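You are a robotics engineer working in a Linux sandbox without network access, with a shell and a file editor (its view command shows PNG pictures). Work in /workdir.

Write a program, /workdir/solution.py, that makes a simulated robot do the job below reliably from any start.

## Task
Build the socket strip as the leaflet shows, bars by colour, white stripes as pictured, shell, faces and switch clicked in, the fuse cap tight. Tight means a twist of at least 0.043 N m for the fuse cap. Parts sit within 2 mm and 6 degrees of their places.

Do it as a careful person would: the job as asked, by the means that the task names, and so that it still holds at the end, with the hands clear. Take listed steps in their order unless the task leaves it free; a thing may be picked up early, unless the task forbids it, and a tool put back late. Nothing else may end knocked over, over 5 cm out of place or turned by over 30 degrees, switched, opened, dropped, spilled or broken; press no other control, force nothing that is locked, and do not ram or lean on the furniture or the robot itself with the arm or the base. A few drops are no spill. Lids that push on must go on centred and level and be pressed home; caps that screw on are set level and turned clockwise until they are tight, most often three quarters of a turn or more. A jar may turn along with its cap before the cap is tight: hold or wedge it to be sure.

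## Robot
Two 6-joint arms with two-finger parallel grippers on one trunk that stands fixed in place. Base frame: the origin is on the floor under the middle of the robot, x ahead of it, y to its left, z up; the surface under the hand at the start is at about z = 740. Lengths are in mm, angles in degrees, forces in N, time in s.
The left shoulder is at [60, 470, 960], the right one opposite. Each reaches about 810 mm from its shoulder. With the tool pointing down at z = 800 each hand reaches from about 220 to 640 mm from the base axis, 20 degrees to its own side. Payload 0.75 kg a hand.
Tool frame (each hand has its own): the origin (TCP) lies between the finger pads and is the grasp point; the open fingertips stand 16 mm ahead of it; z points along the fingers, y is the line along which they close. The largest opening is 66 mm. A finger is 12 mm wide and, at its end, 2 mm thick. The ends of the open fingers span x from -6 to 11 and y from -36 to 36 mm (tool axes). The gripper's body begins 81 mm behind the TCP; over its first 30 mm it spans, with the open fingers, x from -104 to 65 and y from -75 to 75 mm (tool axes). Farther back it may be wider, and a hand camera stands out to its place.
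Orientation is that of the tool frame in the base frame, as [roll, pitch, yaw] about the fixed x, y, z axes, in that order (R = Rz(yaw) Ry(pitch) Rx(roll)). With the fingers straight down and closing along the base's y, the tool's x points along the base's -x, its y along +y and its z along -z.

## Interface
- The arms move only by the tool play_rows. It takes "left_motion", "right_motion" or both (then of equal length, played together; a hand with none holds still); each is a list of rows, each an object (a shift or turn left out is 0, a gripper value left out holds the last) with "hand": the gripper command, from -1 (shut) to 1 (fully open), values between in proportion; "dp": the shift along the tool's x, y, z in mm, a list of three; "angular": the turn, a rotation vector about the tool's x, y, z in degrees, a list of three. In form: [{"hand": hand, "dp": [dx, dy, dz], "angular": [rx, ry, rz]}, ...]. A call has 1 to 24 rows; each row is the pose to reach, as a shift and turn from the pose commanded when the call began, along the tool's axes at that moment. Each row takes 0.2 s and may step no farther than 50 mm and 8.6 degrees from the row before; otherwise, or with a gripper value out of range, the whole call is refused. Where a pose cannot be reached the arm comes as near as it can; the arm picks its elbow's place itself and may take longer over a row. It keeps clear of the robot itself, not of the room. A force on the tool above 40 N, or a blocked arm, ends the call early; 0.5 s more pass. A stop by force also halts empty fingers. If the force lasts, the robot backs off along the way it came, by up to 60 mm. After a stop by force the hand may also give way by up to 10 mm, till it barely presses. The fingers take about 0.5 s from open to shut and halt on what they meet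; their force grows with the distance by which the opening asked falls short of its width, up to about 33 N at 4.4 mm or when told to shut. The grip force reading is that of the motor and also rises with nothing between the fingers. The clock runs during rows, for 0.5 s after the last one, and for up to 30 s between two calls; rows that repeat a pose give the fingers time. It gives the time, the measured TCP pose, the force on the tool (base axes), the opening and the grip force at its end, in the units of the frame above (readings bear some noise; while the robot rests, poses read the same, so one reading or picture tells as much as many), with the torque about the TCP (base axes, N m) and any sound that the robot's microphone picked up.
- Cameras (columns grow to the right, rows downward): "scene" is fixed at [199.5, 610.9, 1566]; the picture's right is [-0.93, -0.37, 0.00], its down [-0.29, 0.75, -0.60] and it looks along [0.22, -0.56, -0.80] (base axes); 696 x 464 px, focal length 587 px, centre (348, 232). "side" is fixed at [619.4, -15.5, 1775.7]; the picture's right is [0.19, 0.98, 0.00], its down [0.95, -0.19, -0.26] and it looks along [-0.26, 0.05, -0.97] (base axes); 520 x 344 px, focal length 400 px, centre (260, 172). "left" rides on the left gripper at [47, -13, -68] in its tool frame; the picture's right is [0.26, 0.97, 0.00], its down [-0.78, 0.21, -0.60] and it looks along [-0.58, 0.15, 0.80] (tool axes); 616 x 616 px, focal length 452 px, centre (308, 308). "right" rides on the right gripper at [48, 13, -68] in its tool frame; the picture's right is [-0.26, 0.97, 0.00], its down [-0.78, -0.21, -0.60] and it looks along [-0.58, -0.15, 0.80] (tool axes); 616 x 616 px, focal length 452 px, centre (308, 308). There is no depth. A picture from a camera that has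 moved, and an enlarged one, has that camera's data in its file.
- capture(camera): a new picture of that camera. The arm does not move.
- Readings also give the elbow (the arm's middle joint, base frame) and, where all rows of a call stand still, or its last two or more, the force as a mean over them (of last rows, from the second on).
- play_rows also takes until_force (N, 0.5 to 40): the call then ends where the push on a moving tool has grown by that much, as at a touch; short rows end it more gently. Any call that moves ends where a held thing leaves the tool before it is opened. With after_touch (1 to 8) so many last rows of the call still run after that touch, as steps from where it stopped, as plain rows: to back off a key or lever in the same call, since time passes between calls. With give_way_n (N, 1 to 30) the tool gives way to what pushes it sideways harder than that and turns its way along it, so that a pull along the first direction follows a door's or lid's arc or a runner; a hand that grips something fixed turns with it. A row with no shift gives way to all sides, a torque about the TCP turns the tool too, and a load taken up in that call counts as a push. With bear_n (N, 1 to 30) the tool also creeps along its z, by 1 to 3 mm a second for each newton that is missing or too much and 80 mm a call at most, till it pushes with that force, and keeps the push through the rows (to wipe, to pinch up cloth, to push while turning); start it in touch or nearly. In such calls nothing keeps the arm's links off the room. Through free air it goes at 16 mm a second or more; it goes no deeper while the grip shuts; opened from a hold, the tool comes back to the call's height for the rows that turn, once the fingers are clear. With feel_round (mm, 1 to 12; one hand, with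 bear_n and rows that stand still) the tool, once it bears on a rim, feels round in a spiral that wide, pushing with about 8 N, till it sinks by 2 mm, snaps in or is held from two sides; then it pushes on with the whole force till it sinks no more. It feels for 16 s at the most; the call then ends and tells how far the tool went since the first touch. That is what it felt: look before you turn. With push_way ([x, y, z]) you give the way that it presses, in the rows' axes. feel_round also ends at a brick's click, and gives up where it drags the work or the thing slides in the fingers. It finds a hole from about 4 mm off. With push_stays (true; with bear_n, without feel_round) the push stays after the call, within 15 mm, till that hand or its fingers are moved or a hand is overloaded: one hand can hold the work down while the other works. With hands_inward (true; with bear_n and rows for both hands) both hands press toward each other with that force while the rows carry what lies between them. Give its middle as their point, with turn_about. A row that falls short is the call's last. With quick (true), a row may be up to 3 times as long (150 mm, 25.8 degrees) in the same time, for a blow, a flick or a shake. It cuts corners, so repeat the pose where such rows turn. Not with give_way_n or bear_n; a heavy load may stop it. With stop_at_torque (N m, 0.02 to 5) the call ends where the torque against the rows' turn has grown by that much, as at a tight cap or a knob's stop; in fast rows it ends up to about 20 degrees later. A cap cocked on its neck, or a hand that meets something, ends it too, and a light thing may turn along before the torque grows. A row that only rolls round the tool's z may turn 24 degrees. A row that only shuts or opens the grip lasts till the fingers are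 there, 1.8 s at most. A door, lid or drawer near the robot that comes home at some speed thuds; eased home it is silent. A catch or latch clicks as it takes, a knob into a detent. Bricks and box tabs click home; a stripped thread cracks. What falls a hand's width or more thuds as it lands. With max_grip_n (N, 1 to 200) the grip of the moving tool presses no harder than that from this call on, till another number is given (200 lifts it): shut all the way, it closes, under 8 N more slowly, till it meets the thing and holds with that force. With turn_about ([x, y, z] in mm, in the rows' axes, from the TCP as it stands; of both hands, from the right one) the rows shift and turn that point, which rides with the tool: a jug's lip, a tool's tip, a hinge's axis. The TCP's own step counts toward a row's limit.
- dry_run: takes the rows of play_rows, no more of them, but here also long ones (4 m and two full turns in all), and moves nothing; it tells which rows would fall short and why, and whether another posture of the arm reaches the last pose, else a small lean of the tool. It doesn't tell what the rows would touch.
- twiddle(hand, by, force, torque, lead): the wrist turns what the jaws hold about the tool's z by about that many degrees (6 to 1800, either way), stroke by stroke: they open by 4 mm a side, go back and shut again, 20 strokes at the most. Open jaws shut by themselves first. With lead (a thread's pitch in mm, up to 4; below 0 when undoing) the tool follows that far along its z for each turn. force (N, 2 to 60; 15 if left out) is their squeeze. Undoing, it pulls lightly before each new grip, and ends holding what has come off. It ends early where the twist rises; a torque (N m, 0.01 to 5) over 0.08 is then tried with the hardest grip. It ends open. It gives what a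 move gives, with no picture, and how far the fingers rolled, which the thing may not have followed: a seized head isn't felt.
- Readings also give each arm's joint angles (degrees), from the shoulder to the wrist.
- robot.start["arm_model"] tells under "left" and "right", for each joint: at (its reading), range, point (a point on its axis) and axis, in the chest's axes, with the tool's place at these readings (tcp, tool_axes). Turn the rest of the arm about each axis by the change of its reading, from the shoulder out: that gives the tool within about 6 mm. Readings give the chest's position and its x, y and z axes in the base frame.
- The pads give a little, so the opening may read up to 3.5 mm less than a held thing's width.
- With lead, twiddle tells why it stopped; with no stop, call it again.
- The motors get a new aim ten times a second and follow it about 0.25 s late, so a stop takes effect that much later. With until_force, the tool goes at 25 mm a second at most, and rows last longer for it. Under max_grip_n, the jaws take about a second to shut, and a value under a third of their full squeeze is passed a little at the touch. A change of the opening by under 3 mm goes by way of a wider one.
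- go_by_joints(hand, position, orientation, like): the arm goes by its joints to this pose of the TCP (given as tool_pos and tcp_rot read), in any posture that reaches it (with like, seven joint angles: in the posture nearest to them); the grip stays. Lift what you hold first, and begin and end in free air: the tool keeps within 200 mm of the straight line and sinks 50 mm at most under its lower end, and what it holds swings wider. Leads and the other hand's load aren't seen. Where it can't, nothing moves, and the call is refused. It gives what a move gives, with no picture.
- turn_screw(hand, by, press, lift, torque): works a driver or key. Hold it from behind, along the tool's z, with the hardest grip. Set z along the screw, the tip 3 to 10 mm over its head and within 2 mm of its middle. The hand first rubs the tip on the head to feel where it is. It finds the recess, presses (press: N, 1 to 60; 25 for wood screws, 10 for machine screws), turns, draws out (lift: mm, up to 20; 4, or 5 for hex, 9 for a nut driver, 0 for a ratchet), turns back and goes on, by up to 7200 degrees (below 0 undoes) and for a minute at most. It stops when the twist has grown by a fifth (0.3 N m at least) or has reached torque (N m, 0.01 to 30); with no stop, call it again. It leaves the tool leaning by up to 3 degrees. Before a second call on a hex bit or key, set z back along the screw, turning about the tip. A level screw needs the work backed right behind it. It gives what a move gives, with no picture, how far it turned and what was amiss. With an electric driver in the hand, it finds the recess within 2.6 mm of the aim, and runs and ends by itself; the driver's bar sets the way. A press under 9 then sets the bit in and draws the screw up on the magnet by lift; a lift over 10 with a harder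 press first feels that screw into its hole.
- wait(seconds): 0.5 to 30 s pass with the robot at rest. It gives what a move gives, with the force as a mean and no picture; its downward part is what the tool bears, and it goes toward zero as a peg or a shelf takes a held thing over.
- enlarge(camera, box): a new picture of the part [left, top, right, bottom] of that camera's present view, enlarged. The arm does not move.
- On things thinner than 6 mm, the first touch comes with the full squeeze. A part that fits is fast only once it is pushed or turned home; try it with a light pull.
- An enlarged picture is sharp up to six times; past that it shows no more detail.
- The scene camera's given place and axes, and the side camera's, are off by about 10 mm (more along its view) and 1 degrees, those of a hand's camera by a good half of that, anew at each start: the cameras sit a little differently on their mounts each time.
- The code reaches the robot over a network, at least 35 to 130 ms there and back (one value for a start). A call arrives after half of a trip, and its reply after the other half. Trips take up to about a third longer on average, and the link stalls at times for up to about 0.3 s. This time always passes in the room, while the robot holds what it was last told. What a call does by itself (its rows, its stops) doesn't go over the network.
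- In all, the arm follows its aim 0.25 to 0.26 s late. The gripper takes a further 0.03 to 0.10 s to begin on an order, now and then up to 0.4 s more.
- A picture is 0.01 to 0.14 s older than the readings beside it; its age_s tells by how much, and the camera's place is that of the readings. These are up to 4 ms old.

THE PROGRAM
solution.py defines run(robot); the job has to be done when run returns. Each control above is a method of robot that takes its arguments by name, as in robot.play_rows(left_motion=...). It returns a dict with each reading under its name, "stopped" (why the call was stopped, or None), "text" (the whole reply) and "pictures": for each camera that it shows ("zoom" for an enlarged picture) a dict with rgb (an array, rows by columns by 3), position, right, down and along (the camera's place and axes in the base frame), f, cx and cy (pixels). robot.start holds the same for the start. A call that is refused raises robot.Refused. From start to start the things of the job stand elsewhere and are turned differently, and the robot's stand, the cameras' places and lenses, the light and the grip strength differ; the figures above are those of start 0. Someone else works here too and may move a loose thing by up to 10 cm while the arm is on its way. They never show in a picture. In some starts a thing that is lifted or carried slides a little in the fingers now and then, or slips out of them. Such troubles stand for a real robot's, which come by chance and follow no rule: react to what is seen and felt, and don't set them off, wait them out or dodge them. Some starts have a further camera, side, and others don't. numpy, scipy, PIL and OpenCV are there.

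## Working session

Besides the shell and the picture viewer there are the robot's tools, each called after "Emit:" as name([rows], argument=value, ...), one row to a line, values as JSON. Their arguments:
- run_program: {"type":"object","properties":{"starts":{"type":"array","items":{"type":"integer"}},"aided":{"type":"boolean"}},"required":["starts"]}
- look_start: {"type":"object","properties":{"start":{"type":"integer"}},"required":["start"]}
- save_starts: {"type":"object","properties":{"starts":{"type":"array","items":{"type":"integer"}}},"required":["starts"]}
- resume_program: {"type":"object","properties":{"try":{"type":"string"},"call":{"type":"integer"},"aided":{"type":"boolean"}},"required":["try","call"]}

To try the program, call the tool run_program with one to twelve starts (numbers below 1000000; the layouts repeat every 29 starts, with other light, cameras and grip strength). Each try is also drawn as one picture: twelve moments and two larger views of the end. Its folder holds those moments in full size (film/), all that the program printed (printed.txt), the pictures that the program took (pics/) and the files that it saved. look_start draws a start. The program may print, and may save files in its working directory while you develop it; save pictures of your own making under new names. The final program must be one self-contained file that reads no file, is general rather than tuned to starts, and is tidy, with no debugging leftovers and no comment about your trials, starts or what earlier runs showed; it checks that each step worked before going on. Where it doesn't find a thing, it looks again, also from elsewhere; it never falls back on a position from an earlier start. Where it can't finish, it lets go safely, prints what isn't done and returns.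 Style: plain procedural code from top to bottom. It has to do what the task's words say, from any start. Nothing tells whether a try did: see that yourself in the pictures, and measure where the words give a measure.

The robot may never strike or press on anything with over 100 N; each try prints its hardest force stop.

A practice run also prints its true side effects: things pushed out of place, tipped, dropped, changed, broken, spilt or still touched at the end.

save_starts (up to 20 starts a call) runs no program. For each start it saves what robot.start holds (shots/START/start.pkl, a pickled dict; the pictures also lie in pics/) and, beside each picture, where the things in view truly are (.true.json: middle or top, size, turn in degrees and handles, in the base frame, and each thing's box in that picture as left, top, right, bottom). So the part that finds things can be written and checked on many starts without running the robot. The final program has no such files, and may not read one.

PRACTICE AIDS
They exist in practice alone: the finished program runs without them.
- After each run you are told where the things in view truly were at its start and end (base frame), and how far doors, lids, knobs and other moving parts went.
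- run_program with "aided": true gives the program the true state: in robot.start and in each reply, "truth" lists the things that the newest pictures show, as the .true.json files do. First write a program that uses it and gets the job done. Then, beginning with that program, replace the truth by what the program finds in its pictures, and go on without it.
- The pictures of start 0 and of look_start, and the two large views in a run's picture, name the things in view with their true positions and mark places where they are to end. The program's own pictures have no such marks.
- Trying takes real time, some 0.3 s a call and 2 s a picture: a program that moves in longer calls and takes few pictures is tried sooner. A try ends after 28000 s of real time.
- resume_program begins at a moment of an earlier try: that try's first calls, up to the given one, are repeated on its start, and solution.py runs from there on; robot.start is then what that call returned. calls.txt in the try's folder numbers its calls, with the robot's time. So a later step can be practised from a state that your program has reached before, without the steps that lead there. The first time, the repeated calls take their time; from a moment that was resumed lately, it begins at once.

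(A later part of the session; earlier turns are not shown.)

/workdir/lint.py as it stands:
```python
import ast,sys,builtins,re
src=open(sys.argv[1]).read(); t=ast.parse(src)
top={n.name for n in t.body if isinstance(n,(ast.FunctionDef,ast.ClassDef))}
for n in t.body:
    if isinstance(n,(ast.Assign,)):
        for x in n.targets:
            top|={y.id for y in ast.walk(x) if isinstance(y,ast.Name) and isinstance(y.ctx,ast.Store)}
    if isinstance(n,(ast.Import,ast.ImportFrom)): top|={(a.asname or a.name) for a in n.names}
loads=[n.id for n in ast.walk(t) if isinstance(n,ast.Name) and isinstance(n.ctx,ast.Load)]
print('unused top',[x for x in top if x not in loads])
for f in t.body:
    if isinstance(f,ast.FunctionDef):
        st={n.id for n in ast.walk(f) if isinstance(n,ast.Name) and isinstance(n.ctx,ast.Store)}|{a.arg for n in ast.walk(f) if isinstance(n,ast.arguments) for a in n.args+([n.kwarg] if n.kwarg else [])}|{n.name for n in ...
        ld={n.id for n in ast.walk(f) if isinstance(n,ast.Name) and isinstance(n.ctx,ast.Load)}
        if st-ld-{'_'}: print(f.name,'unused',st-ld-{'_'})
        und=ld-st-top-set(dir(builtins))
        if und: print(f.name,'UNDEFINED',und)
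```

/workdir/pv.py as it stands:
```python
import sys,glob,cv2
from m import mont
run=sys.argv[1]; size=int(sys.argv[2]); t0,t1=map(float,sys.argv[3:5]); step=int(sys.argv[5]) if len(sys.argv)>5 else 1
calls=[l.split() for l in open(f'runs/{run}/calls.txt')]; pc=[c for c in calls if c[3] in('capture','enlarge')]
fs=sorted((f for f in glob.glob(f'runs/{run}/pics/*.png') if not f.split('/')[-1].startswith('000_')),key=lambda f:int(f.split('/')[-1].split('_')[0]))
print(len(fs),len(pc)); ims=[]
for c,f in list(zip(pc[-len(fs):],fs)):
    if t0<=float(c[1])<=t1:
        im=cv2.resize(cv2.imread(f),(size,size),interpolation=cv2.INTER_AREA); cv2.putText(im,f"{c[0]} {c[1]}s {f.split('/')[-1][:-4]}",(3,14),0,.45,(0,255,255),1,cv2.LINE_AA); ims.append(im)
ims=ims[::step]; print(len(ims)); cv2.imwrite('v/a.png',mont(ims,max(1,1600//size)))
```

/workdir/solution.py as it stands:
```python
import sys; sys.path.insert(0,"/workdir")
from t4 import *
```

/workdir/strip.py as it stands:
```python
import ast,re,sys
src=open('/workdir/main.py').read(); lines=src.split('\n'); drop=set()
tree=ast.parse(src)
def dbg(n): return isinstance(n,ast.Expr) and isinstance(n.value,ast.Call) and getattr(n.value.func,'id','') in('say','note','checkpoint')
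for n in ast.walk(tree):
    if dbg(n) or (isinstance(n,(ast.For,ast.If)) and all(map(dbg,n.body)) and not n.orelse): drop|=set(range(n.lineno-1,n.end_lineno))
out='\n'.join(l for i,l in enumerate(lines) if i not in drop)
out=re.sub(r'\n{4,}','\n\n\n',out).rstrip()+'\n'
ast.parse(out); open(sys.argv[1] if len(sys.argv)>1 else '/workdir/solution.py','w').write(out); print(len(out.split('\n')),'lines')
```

Emit:
run_program(starts=[204], aided=true)

```text
start 204: the program ran to its end; ended at 381 s after 169 calls; force stops 0; side effects: none; picture: runs/059_start204/film.png
truly, at the start (base frame, mm): lower shell middle [502.0, 67.0, 762.0], turned -89.0 degrees; brown contact bar middle [349.0, 282.0, 764.0], turned -89.0 degrees; green contact bar middle [384.0, 282.0, 764.0], turned -89.0 degrees; blue contact bar middle [419.0, 283.0, 764.0], turned -89.0 degrees; power inlet middle [563.0, 312.0, 763.0], turned 12.0 degrees; fuse holder middle [582.0, 222.0, 773.0], turned 130.0 degrees; ceramic fuse middle [352.0, -105.0, 769.0], turned -89.0 degrees; safety shutter middle [588.0, -6.0, 757.0], turned 110.0 degrees; safety shutter middle [353.0, 128.0, 757.0], turned -163.0 degrees; safety shutter middle [398.0, -312.0, 749.0], turned 100.0 degrees; upper shell middle [407.0, 65.0, 762.0], turned -89.0 degrees; switch button middle [650.0, -34.0, 752.0], turned -60.0 degrees; fuse cap middle [361.0, -267.0, 749.0], turned 2.0 degrees; socket face middle [494.0, -114.0, 758.0], turned -89.0 degrees; socket face middle [545.0, -209.0, 758.0], turned 65.0 degrees; socket face middle [643.0, -181.0, 756.0], turned -90.0 degrees
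truly, at the end (base frame, mm): lower shell middle [502.0, 67.0, 762.0], turned -89.0 degrees; brown contact bar middle [349.0, 282.0, 764.0], turned -89.0 degrees; green contact bar middle [384.0, 282.0, 764.0], turned -89.0 degrees; blue contact bar middle [419.0, 283.0, 764.0], turned -89.0 degrees; power inlet middle [563.0, 312.0, 763.0], turned 12.0 degrees; fuse holder middle [582.0, 222.0, 773.0], turned 130.0 degrees; ceramic fuse middle [352.0, -105.0, 769.0], turned -89.0 degrees; safety shutter middle [588.0, -6.0, 757.0], turned 110.0 degrees; safety shutter middle [353.0, 128.0, 757.0], turned -163.0 degrees; safety shutter middle [398.0, -312.0, 749.0], turned 100.0 degrees; upper shell middle [407.0, 65.0, 762.0], turned -89.0 degrees; switch button middle [650.0, -34.0, 752.0], turned -60.0 degrees; fuse cap middle [361.0, -267.0, 749.0], turned 2.0 degrees; socket face middle [494.0, -114.0, 758.0], turned -89.0 degrees; socket face middle [545.0, -209.0, 758.0], turned 65.0 degrees; socket face middle [660.0, -278.0, 747.0], turned -47.0 degrees
face 2 right 9.791552782058716 [ 721.  -255.2  740. ]
[494.0, -114.0, 758.0] -89.0 0
[545.0, -209.0, 758.0] 65.0 0
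[718.0, -260.0, 747.0] -50.0 0
True [ 666.3 -272.9  750. ]
[494.0, -114.0, 758.0] -89.0 0
[545.0, -209.0, 758.0] 65.0 0
[660.0, -278.0, 747.0] -47.0 0
```

```bash
cd /workdir; d=$(ls -d runs/059*); tail -14 $d/log.txt | cut -c1-200
```

```text
  [14] sight_part face 2 0.53 [-0.2  0.4 -1.2] [-0.1 -0.6 -0. ] sd [0.1 0.  0.1]
   at grasp [ 0.1 -0.9  1.5] 20
   closed 45.0 46.0 [-0.1 -1.2 -2.1]
  [15] pick face 2 0.43 [ 0.3 -1.3 -0.3] [ 0.   0.2 -0.1] sd [1. 1. 1.]
   in hand 0.43 0.39 change 0.4 [ 0.1 -0.   0.2] [ 0.1  0.3 -0.2]
  [16] set_down face 2 0.39 [ 0.1  0.  -0.2] [-0.4  0.2  0.2] sd [1. 1. 1.]
examine face 0.96 [ 725.3 -254.4  749.6] tilt 0.0 -50.0
  [17] find_parts face 2 0.96 [0. 0. 0.] [ 0. -0. -0.] sd [1. 1. 1.]
drag face 2 right 2.25 [-57.1 -18.5   0. ] [ 703.  -266.   769.8]
  [18] sight_part face 2 0.55 [-1.1 -0.8  0.6] [-0.1 -0.3 -0.2] sd [0.1 0.  0.2]
   on top [ 0.5  1.1 -0. ]
   drawn [-57.1 -17.5  -0.2] [4.5 1.8 4.3]
examine face 0.75 [ 666.3 -272.9  750. ] tilt 0.0 -47.0
  [19] find_parts face 2 0.75 [0. 0. 0.] [0. 0. 0.] sd [1. 1. 1.]
```

```bash
cd /workdir; python strip.py; python lint.py solution.py; cp solution.py final2.py; diff final1.py final2.py | grep -c '^[<>]'; python -c "import solution"; grep -n 'levels=' solution.py
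```

```text
2621 lines
unused top ['run']
61
1168:    return edge_maps(dict(levels=small[:1], free=weight), 0, margin), zoom
```

Emit:
run_program(starts=[206,207,208,209,210,211])

```text
start 206: the program ran to its end; ended at 1961 s after 1050 calls; force stops 0; side effects: none; picture: runs/060_start206/film.png
truly, at the start (base frame, mm): lower shell middle [459.0, 120.0, 762.0], turned -90.0 degrees; brown contact bar middle [309.0, 337.0, 764.0], turned -90.0 degrees; green contact bar middle [344.0, 337.0, 764.0], turned -90.0 degrees; blue contact bar middle [379.0, 337.0, 764.0], turned -90.0 degrees; power inlet middle [528.0, 363.0, 763.0], turned 36.0 degrees; fuse holder middle [468.0, 360.0, 773.0], turned -23.0 degrees; ceramic fuse middle [307.0, -50.0, 769.0], turned -90.0 degrees; safety shutter middle [510.0, -88.0, 757.0], turned -143.0 degrees; safety shutter middle [549.0, 127.0, 757.0], turned -95.0 degrees; safety shutter middle [397.0, -62.0, 757.0], turned 165.0 degrees; upper shell middle [364.0, 120.0, 762.0], turned -90.0 degrees; switch button middle [556.0, -187.0, 763.0], turned -170.0 degrees; fuse cap middle [379.0, -236.0, 750.0], turned -180.0 degrees; socket face middle [449.0, -60.0, 758.0], turned -90.0 degrees; socket face middle [482.0, -242.0, 749.0], turned -23.0 degrees; socket face middle [575.0, -88.0, 758.0], turned 51.0 degrees
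truly, at the end (base frame, mm): lower shell middle [399.0, 33.0, 762.0], turned 17.0 degrees; brown contact bar middle [446.0, 32.0, 765.0], turned -163.0 degrees; green contact bar middle [442.0, 46.0, 765.0], turned -163.0 degrees; blue contact bar middle [439.0, 59.0, 765.0], turned 17.0 degrees; power inlet middle [285.0, -2.0, 766.0], turned 17.0 degrees; fuse holder middle [320.0, 9.0, 776.0], turned 106.0 degrees; ceramic fuse middle [320.0, 9.0, 793.0], turned -99.0 degrees; safety shutter middle [394.0, 32.0, 788.0], turned -163.0 degrees; safety shutter middle [490.0, 61.0, 788.0], turned 17.0 degrees; safety shutter middle [441.0, 46.0, 788.0], turned -163.0 degrees; upper shell middle [399.0, 33.0, 780.0], turned 17.0 degrees; switch button middle [349.0, 18.0, 792.0], turned -137.0 degrees; fuse cap middle [320.0, 9.0, 807.0], turned -153.0 degrees; socket face middle [442.0, 46.0, 793.0], turned 17.0 degrees; socket face middle [394.0, 31.0, 793.0], turned 17.0 degrees; socket face middle [490.0, 60.0, 793.0], turned 17.0 degrees
Trying again: the green bar slipped from the fingers
Trying again: the upper is not where it was
Trying again: the fingers did not close on the shutter 2
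Trying again: the cap is not tight
The socket strip is built.

start 207: the program ran to its end; ended at 1580 s after 857 calls; force stops 0; side effects: none; picture: runs/060_start207/film.png
truly, at the start (base frame, mm): lower shell middle [509.0, 70.0, 762.0], turned -90.0 degrees; brown contact bar middle [359.0, 287.0, 764.0], turned -90.0 degrees; green contact bar middle [394.0, 287.0, 764.0], turned -90.0 degrees; blue contact bar middle [429.0, 287.0, 764.0], turned -90.0 degrees; power inlet middle [602.0, 260.0, 763.0], turned 85.0 degrees; fuse holder middle [637.0, 99.0, 773.0], turned 11.0 degrees; ceramic fuse middle [357.0, -100.0, 769.0], turned -90.0 degrees; safety shutter middle [309.0, 74.0, 753.0], turned 115.0 degrees; safety shutter middle [631.0, -43.0, 757.0], turned -53.0 degrees; safety shutter middle [573.0, -28.0, 757.0], turned -34.0 degrees; upper shell middle [414.0, 70.0, 762.0], turned -90.0 degrees; switch button middle [399.0, -152.0, 763.0], turned 173.0 degrees; fuse cap middle [300.0, -197.0, 749.0], turned -74.0 degrees; socket face middle [462.0, -114.0, 758.0], turned -80.0 degrees; socket face middle [513.0, -231.0, 758.0], turned 31.0 degrees; socket face middle [645.0, -152.0, 757.0], turned -45.0 degrees
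truly, at the end (base frame, mm): lower shell middle [382.0, 53.0, 762.0], turned -106.0 degrees; brown contact bar middle [356.0, 14.0, 765.0], turned -106.0 degrees; green contact bar middle [370.0, 9.0, 765.0], turned -106.0 degrees; blue contact bar middle [383.0, 6.0, 765.0], turned -106.0 degrees; power inlet middle [414.0, 168.0, 766.0], turned -106.0 degrees; fuse holder middle [404.0, 132.0, 776.0], turned -107.0 degrees; ceramic fuse middle [403.0, 133.0, 793.0], turned -56.0 degrees; safety shutter middle [382.0, 58.0, 788.0], turned -106.0 degrees; safety shutter middle [370.0, 9.0, 788.0], turned -106.0 degrees; upper shell middle [382.0, 53.0, 780.0], turned -106.0 degrees; switch button middle [395.0, 103.0, 792.0], turned -96.0 degrees; fuse cap middle [404.0, 132.0, 807.0], turned -124.0 degrees; socket face middle [383.0, 58.0, 793.0], turned -106.0 degrees; socket face middle [356.0, -38.0, 793.0], turned -106.0 degrees; socket face middle [370.0, 10.0, 793.0], turned -106.0 degrees; card tray left front ear middle [350.0, -400.0, 741.0], turned to 0.0 degrees (shut 90.0, open 0.0)
truly, parts that move: card tray left inner wall turns from 90 (shut) to 0 (open) degrees: 0 at the start, 0 to 0 on the way, 0 at the end; card tray left front ear turns from 90 (shut) to 0 (open) degrees: 0 at the start, 0 to 0 on the way, 0 at the end; card tray left wall top turns from 90 (shut) to 0 (open) degrees: 0 at the start, 0 to 0 on the way, 0 at the end
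Trying again: the shutter 2 is not home
The socket strip is built.

start 208: the program ran to its end; ended at 1581 s after 864 calls; force stops 0; side effects: none; picture: runs/060_start208/film.png
truly, at the start (base frame, mm): lower shell middle [509.0, 70.0, 762.0], turned -90.0 degrees; brown contact bar middle [359.0, 287.0, 764.0], turned -90.0 degrees; green contact bar middle [394.0, 287.0, 764.0], turned -90.0 degrees; blue contact bar middle [429.0, 287.0, 764.0], turned -90.0 degrees; power inlet middle [293.0, 231.0, 752.0], turned 113.0 degrees; fuse holder middle [464.0, 279.0, 773.0], turned -11.0 degrees; ceramic fuse middle [357.0, -100.0, 769.0], turned -90.0 degrees; safety shutter middle [585.0, -208.0, 757.0], turned 79.0 degrees; safety shutter middle [628.0, 16.0, 757.0], turned -46.0 degrees; safety shutter middle [293.0, -85.0, 746.0], turned -142.0 degrees; upper shell middle [405.0, 54.0, 762.0], turned 79.0 degrees; switch button middle [601.0, -53.0, 763.0], turned -160.0 degrees; fuse cap middle [376.0, -324.0, 747.0], turned 81.0 degrees; socket face middle [499.0, -110.0, 758.0], turned -90.0 degrees; socket face middle [463.0, -257.0, 754.0], turned -5.0 degrees; socket face middle [537.0, -196.0, 758.0], turned -180.0 degrees
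truly, at the end (base frame, mm): lower shell middle [391.0, 36.0, 762.0], turned -75.0 degrees; brown contact bar middle [389.0, -12.0, 765.0], turned -75.0 degrees; green contact bar middle [403.0, -7.0, 765.0], turned 105.0 degrees; blue contact bar middle [416.0, -4.0, 765.0], turned 105.0 degrees; power inlet middle [361.0, 150.0, 766.0], turned -75.0 degrees; fuse holder middle [370.0, 115.0, 776.0], turned 11.0 degrees; ceramic fuse middle [370.0, 115.0, 793.0], turned 114.0 degrees; safety shutter middle [402.0, -7.0, 788.0], turned 105.0 degrees; safety shutter middle [389.0, 41.0, 788.0], turned -76.0 degrees; safety shutter middle [416.0, -56.0, 788.0], turned 105.0 degrees; upper shell middle [391.0, 36.0, 780.0], turned -75.0 degrees; switch button middle [378.0, 86.0, 792.0], turned -159.0 degrees; fuse cap middle [370.0, 115.0, 807.0], turned -17.0 degrees; socket face middle [390.0, 41.0, 793.0], turned -75.0 degrees; socket face middle [416.0, -56.0, 793.0], turned -75.0 degrees; socket face middle [403.0, -8.0, 793.0], turned -75.0 degrees
Trying again: the shutter 1 is not home
The socket strip is built.

start 209: the program ran to its end; ended at 1784 s after 813 calls; force stops 1, the hardest at 40 N; side effects: none; picture: runs/060_start209/film.png
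truly, at the start (base frame, mm): lower shell middle [509.0, 70.0, 762.0], turned -90.0 degrees; brown contact bar middle [359.0, 287.0, 764.0], turned -90.0 degrees; green contact bar middle [394.0, 287.0, 764.0], turned -90.0 degrees; blue contact bar middle [429.0, 287.0, 764.0], turned -90.0 degrees; power inlet middle [284.0, 246.0, 756.0], turned 94.0 degrees; fuse holder middle [546.0, 369.0, 773.0], turned 12.0 degrees; ceramic fuse middle [357.0, -100.0, 769.0], turned -90.0 degrees; safety shutter middle [310.0, -132.0, 754.0], turned 54.0 degrees; safety shutter middle [430.0, -287.0, 746.0], turned 114.0 degrees; safety shutter middle [359.0, -354.0, 746.0], turned -120.0 degrees; upper shell middle [414.0, 70.0, 762.0], turned -90.0 degrees; switch button middle [613.0, -6.0, 763.0], turned -25.0 degrees; fuse cap middle [288.0, -180.0, 747.0], turned 15.0 degrees; socket face middle [490.0, -121.0, 758.0], turned -163.0 degrees; socket face middle [549.0, -324.0, 750.0], turned -40.0 degrees; socket face middle [584.0, -152.0, 758.0], turned -90.0 degrees
truly, at the end (base frame, mm): lower shell middle [510.0, 184.0, 762.0], turned -90.0 degrees; brown contact bar middle [497.0, 139.0, 765.0], turned -90.0 degrees; green contact bar middle [509.0, 140.0, 765.0], turned 90.0 degrees; blue contact bar middle [525.0, 140.0, 765.0], turned 90.0 degrees; power inlet middle [375.0, 65.0, 778.0], turned -119.0 degrees; fuse holder middle [546.0, 369.0, 773.0], turned 12.0 degrees; ceramic fuse middle [357.0, -100.0, 769.0], turned -90.0 degrees; safety shutter middle [309.0, -132.0, 753.0], turned 52.0 degrees; safety shutter middle [430.0, -287.0, 746.0], turned 114.0 degrees; safety shutter middle [359.0, -354.0, 746.0], turned -120.0 degrees; upper shell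 middle [373.0, 63.0, 762.0], turned -85.0 degrees; switch button middle [613.0, -6.0, 763.0], turned -25.0 degrees; fuse cap middle [288.0, -180.0, 747.0], turned 15.0 degrees; socket face middle [490.0, -121.0, 758.0], turned -163.0 degrees; socket face middle [549.0, -324.0, 750.0], turned -40.0 degrees; socket face middle [584.0, -152.0, 758.0], turned -90.0 degrees
Trying again: the blue bar is not home
Trying again: the left arm was stopped on its way down
Trying again: the inlet is not to be seen
Stopped: the inlet is not to be seen
Not done: inlet, holder, upper, shutter 1, shutter 2, shutter 3, face 1, face 2, face 3, fuse, switch, cap

start 210: the program ran to its end; ended at 2381 s after 1265 calls; force stops 0; side effects: none; picture: runs/060_start210/film.png
truly, at the start (base frame, mm): lower shell middle [509.0, 70.0, 762.0], turned -90.0 degrees; brown contact bar middle [359.0, 287.0, 764.0], turned -90.0 degrees; green contact bar middle [394.0, 287.0, 764.0], turned -90.0 degrees; blue contact bar middle [429.0, 287.0, 764.0], turned -90.0 degrees; power inlet middle [518.0, 242.0, 763.0], turned 26.0 degrees; fuse holder middle [637.0, -12.0, 773.0], turned 6.0 degrees; ceramic fuse middle [357.0, -100.0, 769.0], turned -90.0 degrees; safety shutter middle [563.0, -264.0, 745.0], turned 2.0 degrees; safety shutter middle [288.0, -244.0, 746.0], turned 129.0 degrees; safety shutter middle [352.0, -313.0, 748.0], turned -149.0 degrees; upper shell middle [414.0, 70.0, 762.0], turned -90.0 degrees; switch button middle [292.0, -165.0, 752.0], turned -108.0 degrees; fuse cap middle [386.0, -233.0, 758.0], turned -172.0 degrees; socket face middle [499.0, -110.0, 758.0], turned -90.0 degrees; socket face middle [485.0, -188.0, 758.0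], turned 11.0 degrees; socket face middle [584.0, -152.0, 758.0], turned -90.0 degrees
truly, at the end (base frame, mm): lower shell middle [431.0, -24.0, 762.0], turned -94.0 degrees; blue contact bar middle [442.0, -70.0, 765.0], turned -94.0 degrees; power inlet middle [439.0, 94.0, 766.0], turned -94.0 degrees; fuse holder middle [437.0, 55.0, 778.0], turned -3.0 degrees; safety shutter middle [432.0, -23.0, 787.0], turned 86.0 degrees; safety shutter middle [429.0, -73.0, 787.0], turned -94.0 degrees; safety shutter middle [426.0, -123.0, 787.0], turned 86.0 degrees; upper shell middle [431.0, -28.0, 779.0], turned -94.0 degrees; switch button middle [434.0, 24.0, 792.0], turned -111.0 degrees; fuse cap middle [437.0, 51.0, 808.0], turned 12.0 degrees; socket face middle [428.0, -73.0, 793.0], turned -94.0 degrees; socket face middle [425.0, -123.0, 793.0], turned -94.0 degrees; socket face middle [431.0, -23.0, 793.0], turned -94.0 degrees; card tray left outer wall middle [375.0, -427.0, 742.0], turned to 0.0 degrees (shut 90.0, open 0.0); card tray left wall top middle [368.0, -390.0, 742.0], turned to -0.0 degrees (shut 90.0, open 0.0); card tray left front ear middle [279.0, -452.0, 741.0], turned to 0.0 degrees (shut 90.0, open 0.0)
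truly, parts that move: card tray left inner wall turns from 90 (shut) to 0 (open) degrees: 0 at the start, 0 to 0 on the way, 0 at the end; card tray left outer wall turns from 90 (shut) to 0 (open) degrees: 0 at the start, 0 to 0 on the way, 0 at the end; card tray left wall top turns from 90 (shut) to 0 (open) degrees: -0 at the start, -0 to -0 on the way, -0 at the end; card tray left front ear turns from 90 (shut) to 0 (open) degrees: 0 at the start, 0 to 0 on the way, 0 at the end
Trying again: the cap is not tight
Trying again: the cap is not to be seen
Stopped: the cap is not to be seen
Not done: cap

start 211: the program ran to its end; ended at 1235 s after 573 calls; force stops 0; side effects: none; picture: runs/060_start211/film.png
truly, at the start (base frame, mm): lower shell middle [496.0, -35.0, 762.0], turned 85.0 degrees; brown contact bar middle [359.0, 187.0, 764.0], turned -90.0 degrees; green contact bar middle [394.0, 187.0, 764.0], turned -90.0 degrees; blue contact bar middle [429.0, 187.0, 764.0], turned -90.0 degrees; power inlet middle [588.0, 86.0, 763.0], turned 122.0 degrees; fuse holder middle [571.0, -40.0, 773.0], turned 74.0 degrees; ceramic fuse middle [357.0, -200.0, 769.0], turned -90.0 degrees; safety shutter middle [288.0, -227.0, 746.0], turned 156.0 degrees; safety shutter middle [658.0, -72.0, 746.0], turned -97.0 degrees; safety shutter middle [356.0, -48.0, 757.0], turned 8.0 degrees; upper shell middle [414.0, -30.0, 762.0], turned -90.0 degrees; switch button middle [413.0, -210.0, 763.0], turned 130.0 degrees; fuse cap middle [384.0, -268.0, 758.0], turned 87.0 degrees; socket face middle [499.0, -210.0, 758.0], turned -90.0 degrees; socket face middle [498.0, -372.0, 754.0], turned -37.0 degrees; socket face middle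 [573.0, -229.0, 758.0], turned -136.0 degrees
truly, at the end (base frame, mm): lower shell middle [432.0, -31.0, 762.0], turned 129.0 degrees; brown contact bar middle [415.0, 12.0, 765.0], turned -51.0 degrees; green contact bar middle [404.0, 3.0, 765.0], turned -51.0 degrees; blue contact bar middle [393.0, -5.0, 765.0], turned -50.0 degrees; power inlet middle [508.0, -123.0, 766.0], turned 129.0 degrees; fuse holder middle [485.0, -95.0, 776.0], turned -141.0 degrees; ceramic fuse middle [357.0, -200.0, 769.0], turned -90.0 degrees; safety shutter middle [288.0, -227.0, 746.0], turned 156.0 degrees; safety shutter middle [706.0, -110.0, 746.0], turned -141.0 degrees; safety shutter middle [436.0, -35.0, 788.0], turned -51.0 degrees; upper shell middle [432.0, -31.0, 780.0], turned 129.0 degrees; switch button middle [413.0, -210.0, 763.0], turned 130.0 degrees; fuse cap middle [384.0, -268.0, 758.0], turned 87.0 degrees; socket face middle [499.0, -210.0, 758.0], turned -90.0 degrees; socket face middle [498.0, -372.0, 754.0], turned -37.0 degrees; socket face middle [573.0, -229.0, 758.0], turned -136.0 degrees
Trying again: the shutter 2 is not where it was
Trying again: the fingers did not close on the shutter 2
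Trying again: no grip takes the shutter 2 to its seat
Trying again: no grip takes the shutter 2 to its seat
Trying again: no grip takes the shutter 2 to its seat
Trying again: no grip takes the shutter 2 to its seat
Trying again: no grip takes the shutter 2 to its seat
Trying again: no grip takes the shutter 2 to its seat
Trying again: no grip takes the shutter 2 to its seat
Trying again: no grip takes the shutter 2 to its seat
Stopped: the shutter 2 could not be put in
Not done: shutter 2, shutter 3, face 1, face 2, face 3, fuse, switch, cap
```

```bash
cd /workdir; export OPENBLAS_NUM_THREADS=1; python - <<'E'
import cv2
ims=[cv2.imread(f'runs/060_start{s}/film.png') for s in (209,210)]
print([i.shape for i in ims])
E
python pv.py 060_start210 200 0 9999 >/dev/null; grep -n "capture\|enlarge" runs/060_start210/calls.txt | wc -l; python pv.py 060_start209 200 1000 1784 2; sed -n '219,292p' src/80_handling.py; sed -n '371,397p' src/80_handling.py; sed -n '/^def find_parts/,$p' src/60_finding.py
```

```text
[(1000, 1280, 3), (1000, 1280, 3)]
373
305 305
79
def lower_in(hand, place, entry, tries=8):
    """Lowers the held part into its seat with light touches. Tells whether it went in.

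    Where it catches, it is lifted and tried at the likeliest place that has not yet failed.
    """
    grip, kind = ARM[hand]["grip"], THING[ARM[hand]["held"]]["kind"]
    goal, point = place @ inv(grip), apply(grip, np.array([FUSE_X, 0, 10]) * (kind == "upper"))
    offsets = np.dstack([*np.mgrid[-3:3.1:0.2, -3:3.1:0.2], np.zeros((31, 31))])
    odds = np.exp(-0.5 * np.sum((offsets @ goal[:3, :2] / [1.0, 0.7]) ** 2, 2))
    home = HOME_HEIGHT[kind]
    follow(hand, straight(hand, tool(hand), moved(goal, (entry + 30) * Z), 15))
    settle(hand, moved(goal, (entry + 3) * Z), 1.0, point=point)
    drift, level = np.zeros(3), entry
    for _ in range(tries):
        target = offsets.reshape(-1, 3)[ndimage.gaussian_filter(odds, 3).argmax()]
        dive(hand, moved(place, target - drift), level - 4.5)
        error = error_at(hand, goal, point)
        say("   peck", target @ place[:3, :3], error @ place[:3, :3], force(hand))
        while home - 1.5 < error[2] < level - 2.5 and kind != "bar":
            level = error[2]
            follow(hand, straight(hand, tool(hand), moved(goal, target - drift + max(level - 5, -3) * Z), 2))
            error = error_at(hand, goal, point)
            say("      on", error @ place[:3, :3], force(hand))
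        if not holds(hand):
            raise Trouble("the %s slipped from the fingers" % ARM[hand]["held"])
        if error[2] <= home or (kind in CLICKING and STATE["clicks"] > 0):
            return True
        level = min(error[2] + 1, entry)
        odds *= 1 - 0.6 * np.exp(-np.sum((offsets - error)[..., :2] ** 2, 2) / 0.8)
        drift += 0.3 * (error - target) * [1, 1, 0]
    return False


def clear_fingertips(hand):
    """If the fingertips stand on the shell beside a part in its seat, grips that part higher up."""
    arm, strip = ARM[hand], THING["lower"]
    name, top = arm["held"], strip["pose"][2, 3] + MODEL["strip"]["high"][2]
    if strip["kind"] == "strip" and apply(tool(hand), hand_points(arm["width"]))[:, 2].min() < top + 0.7:
        say("   regrip")
        place, arm["held"] = THING[name]["pose"], None
        relax(hand)
        set_grip(hand, arm["release"])
        rise(hand, 4)
        set_grip(hand, 0)
        arm["held"] = name
        set_pose(name, place)


def click_home(hand):
    """Presses the held part down, harder and harder, and tells whether its catch was heard.

    In between it is turned to and fro a little, so that an end that rests on the rim drops in.
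    """
    for newtons in (8, 14, 20):
        if STATE["clicks"] < 1:
            clear_fingertips(hand)
        if STATE["clicks"] < 1:
            press(hand, 16 * Z, newtons)
            say("   press", newtons, tool(hand)[:3, 3], force(hand))
        if STATE["clicks"] < 1 and newtons < 20:
            middle, T = ARM[hand]["aim"], tool(hand)
            turns = 1.8 * np.sin(np.radians(np.arange(20, 361, 20)))
            swung = joints_for(hand, pose(T[:3, 3], about(2, turns) @ T[:3, :3])) - ARM[hand]["q"]
            play(hand, middle + swung)
            say("   swung", tool(hand)[:3, 3], force(hand))
    return STATE["clicks"] > 0


def twist(hand, readings):
    """The torque against the wrist's clockwise turn, as the mean of some readings."""
    replies = [rest() for _ in range(readings)]
    return -np.mean([read_pose(reply, hand)[:3, 2] @ reply[hand + "_wrist_torque"] for reply in replies])


def insert(hand, seat, entry):
    """Puts the held part into its seat, clicks it in if it has a catch, and lets go."""
    arm = ARM[hand]
    name, poor = arm["held"], []
    for _ in range(5):
        if not holds(hand):
            raise Trouble("the %s slipped from the fingers" % name)
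        bring(hand, stand_off(hand, seat, entry, poor))
        look_in_hand(hand)
        T = tool(hand)
        if not sees_strip(snap(hand), 0.3 if poor else 0.38):
            poor.append(T)
            continue
        place = THING["lower"]["pose"] @ seat
        if not within_range(joints_for(hand, place @ inv(arm["grip"])), 1):
            break
        if lower_in(hand, place, entry) and (THING[name]["kind"] not in CLICKING or click_home(hand)):
            THING[name]["pose"] = place
            tight = name != "cap" or screw_down(hand, place)
            let_go(hand)
            if not tight:
                raise Trouble("the cap is not tight")
            return
        rise(hand, entry + 15)
    raise Trouble("the %s does not go in" % name)


def find_parts(views, names, near=None):
    """Examines the patches of the parts' colours, the clearest first, until all are found."""
    for colour in sorted(set(map(paint_of, names)), reverse=True):
        alike = [name for name in names if paint_of(name) == colour]
        found = blobs(views, colour, near)
        if near is not None:
            found.sort(key=lambda blob: -blob[0] / (1 + (norm(blob[1] - near) / 150) ** 2))
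        for _, point in found:
            if missing(alike) and vacant(colour, near)[tuple(np.int32((point[:2] - MAP_XY[0, 0]) / MAP_CELL))]:
                with suppress(Trouble):
                    examine(point, missing(alike))


def whiteness(views, point):
    """How much of something light and grey, as the fuse is, the views show round the point."""
    layer = fused(views, [colours(view)["white"] for view in views], point[2])[0]
    return layer[norm(MAP_XY - point[:2], axis=2) < 8].sum()


def find_stands(views):
    """Finds the wooden rack and block on the board, and the bars and the fuse that stand in them."""
    wood = fused(views, [colours(view)["wood"] for view in views], BOARD_Z + 10)[0] > 0.5
    wood = ndimage.binary_fill_holes(wood & on_map(STATE["board"], "board", -8))
    labels, count = ndimage.label(ndimage.binary_opening(wood, iterations=4))
    boxes = [cv2.minAreaRect(np.float32(MAP_XY[labels == k + 1])) for k in range(count)]
    for kind in ("rack", "block"):
        model = MODEL[kind]
        misfits = [norm(sorted(size)[::-1] - (model["high"] - model["low"])[:2]) for _, size, _ in boxes]
        if min(misfits, default=99) > 40:
            raise Trouble("the %s is not to be seen" % kind)
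        middle, (length, width), yaw = boxes[np.argmin(misfits)]
        guesses = [flat(*middle, BOARD_Z, yaw + 90 * (width > length) + turn) @ flat(-model["mid"][0], 0, 0)
                   for turn in (0, 180)]
        view = look_at(np.r_[middle, BOARD_Z + 10], 100, distance=240)
        guess = max(guesses, key=lambda T: whiteness(views, apply(T, 30 * Z)))
        THING[kind]["pose"] = fit([view], model, guess, belief([5, 5, 0.3], [0.1, 0.1, 3]))[0]
        note(kind, view, THING[kind]["pose"], 0, np.eye(6))
        if kind == "rack":
            find_bars(view)
    find_fuse()


def find_fuse():
    """Looks whether the fuse stands in the block."""
    T, views = moved(THING["block"]["pose"], 2 * Z), []
    for way in (1, -1):
        views.append(look_at(apply(T, 20 * Z), 45, Z + way * T[:3, 1], unlike=views))
    T, score, _ = fit(views, MODEL["fuse"], T, belief([3, 3, 0.5], 0.5), screens=[("block", THING["block"]["pose"])])
    tops = np.array([project(view, apply(T, 32 * Z)) for view in views])
    u, v = tops.astype(int).clip(0, len(views[0]["free"]) - 1).T
    white = np.mean([colours(view)["white"][row, column] for view, row, column in zip(views, v, u)])
    note("fuse", views[0], T, score, np.eye(6))
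    say("fuse in block", round(score, 2), round(white, 2))
    if score + 0.2 * white > 0.19:
        THING["fuse"]["pose"] = T


def find_bars(view):
    """Tells by their sleeves' colours which bar stands in which slot of the rack."""
    slots = THING["rack"]["pose"] @ flat(0, np.array([-35, 0, 35]), 2)
    sleeves = np.mgrid[-36:37:8, -2:3, 13:14].reshape(3, -1).T
    u, v = np.moveaxis(project(view, apply(slots, sleeves)).astype(int).clip(0, len(view["free"]) - 1), 2, 0)
    for name in missing(SLEEVES):
        share = colours(view)[SLEEVES[name]][v, u].mean(1)
        say(name, np.round(share * 100))
        if share.max() > 0.55:
            THING[name]["pose"] = slots[share.argmax()]


def in_rack(name):
    local = inv(THING["rack"]["pose"]) @ THING[name]["pose"]
    return local[2, 2] > 0.99 and (abs(local[:3, 3]) < [10, 40, 5]).all()


def find_flat(name):
    """Finds a big flat thing that may no longer be where it was: on the board, or leaning on something."""
    thing, views = THING[name], []
    model, known = MODEL[thing["kind"]], thing["pose"]
    last = on_board(known)
    others = [middle_of(other) for other in ("lower", "upper") if other != name and other in THING]
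    level = last @ flat(*np.mgrid[-70:71:70, -70:71:70, 0:1, -48:49:6].reshape(4, -1))
    leans = [pose(22 * Z)] + [pose(12 * Z, rotation(way * np.array(turn)))
                              for way in (-1, 1) for turn in ((25, 0, 0), (0, 6, 0), (0, 12, 0))]
    free = [hand for hand in HANDS if not ARM[hand]["held"]]
    for hands in (free, HANDS, HANDS, HANDS):
        with suppress(Trouble):
            views.append(look_at(last[:3, 3], 400, hands=hands, unlike=views, distance=360))
            slid = [T for T in slide(views[-1], model, level, 2, 14) if all(norm(T[:3, 3] - p) > 40 for p in others)]
            tries = [(views[-1:], T, belief([30, 30, 0.3], [0.2, 0.2, 6]), on_board(T)) for T in [last] + slid[:10]]
            if len(views) > 1:
                guesses = [last @ flat(0, 0, 0, yaw) @ lean for yaw in range(-30, 31, 6) for lean in leans]
                tries += [(views, T, belief(30, 15), T) for T in slide(views[-1], model, guesses, 2, 14)[:15]]
            found = []
            for some, guess, prior, expected in tries:
                set_pose(name, guess)
                found.append(fit(some, model, guess, prior, WIDE, screens_for(name), expected))
            T, score, _ = max(found, key=lambda result: result[1])
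            set_pose(name, known)
            note(name, views[-1], T, score, np.eye(6))
            if score > 0.45:
                return set_pose(name, on_board(T) if lies_on_board(T) else T)
    raise Trouble("the %s is not to be seen" % name)


def find_again(name):
    """Finds a thing that has shifted or fallen: in its stand, round its last place, or anywhere."""
    if name in ("lower", "upper"):
        return find_flat(name)
    near = middle_of(name) * [1, 1, 0] + (BOARD_Z + 5) * Z
    THING[name]["pose"] = None
    for shift in ((0, 0), (-30, 40)):
        with suppress(Trouble):
            if name in SLEEVES:
                find_flat("rack")
                find_bars(look_at(middle_of("rack"), 100, distance=240))
            if name == "fuse":
                find_flat("block")
                find_fuse()
        with suppress(Trouble):
            views = []
            while missing([name]) and len(views) < 3:
                views.append(look_at(near + [*shift, 0], 400, unlike=views, distance=330))
            find_parts(views, missing([name]), near)
        with suppress(Trouble):
            if missing([name]):
                find_parts(survey_views("left", shift) + survey_views("right", shift), [name], near)
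        if not missing([name]):
            return
    raise Trouble("the %s is not to be seen" % name)


def survey():
    """Calibrates the arms and finds everything, with a second and third round from other places."""
    for name in ("lower", "upper", "rack", "block", "fuse", *SLEEVES, *LOOSE):
        THING[name] = dict(kind=next(word for word in name.split() if word in MODEL), pose=None)
    for shift in ((0, 0), (-30, 40), (20, -50)):
        views = survey_views("left", shift) + survey_views("right", shift)
        if missing(["lower"]):
            places = calibrate_by(views)
            if places is None:
                continue
            STATE["board"] = places["board"]
            THING["lower"]["pose"], THING["upper"]["pose"] = places["lower"], places["upper"]
            balance_white(views)
        with suppress(Trouble):
            if missing(["rack", "block", "fuse", *SLEEVES]):
                find_stands(views)
            find_parts(views, missing([*LOOSE, *SLEEVES, "fuse"]))
        if not missing(THING):
            return
    raise Trouble("not found: " + ", ".join(missing(THING)))
```

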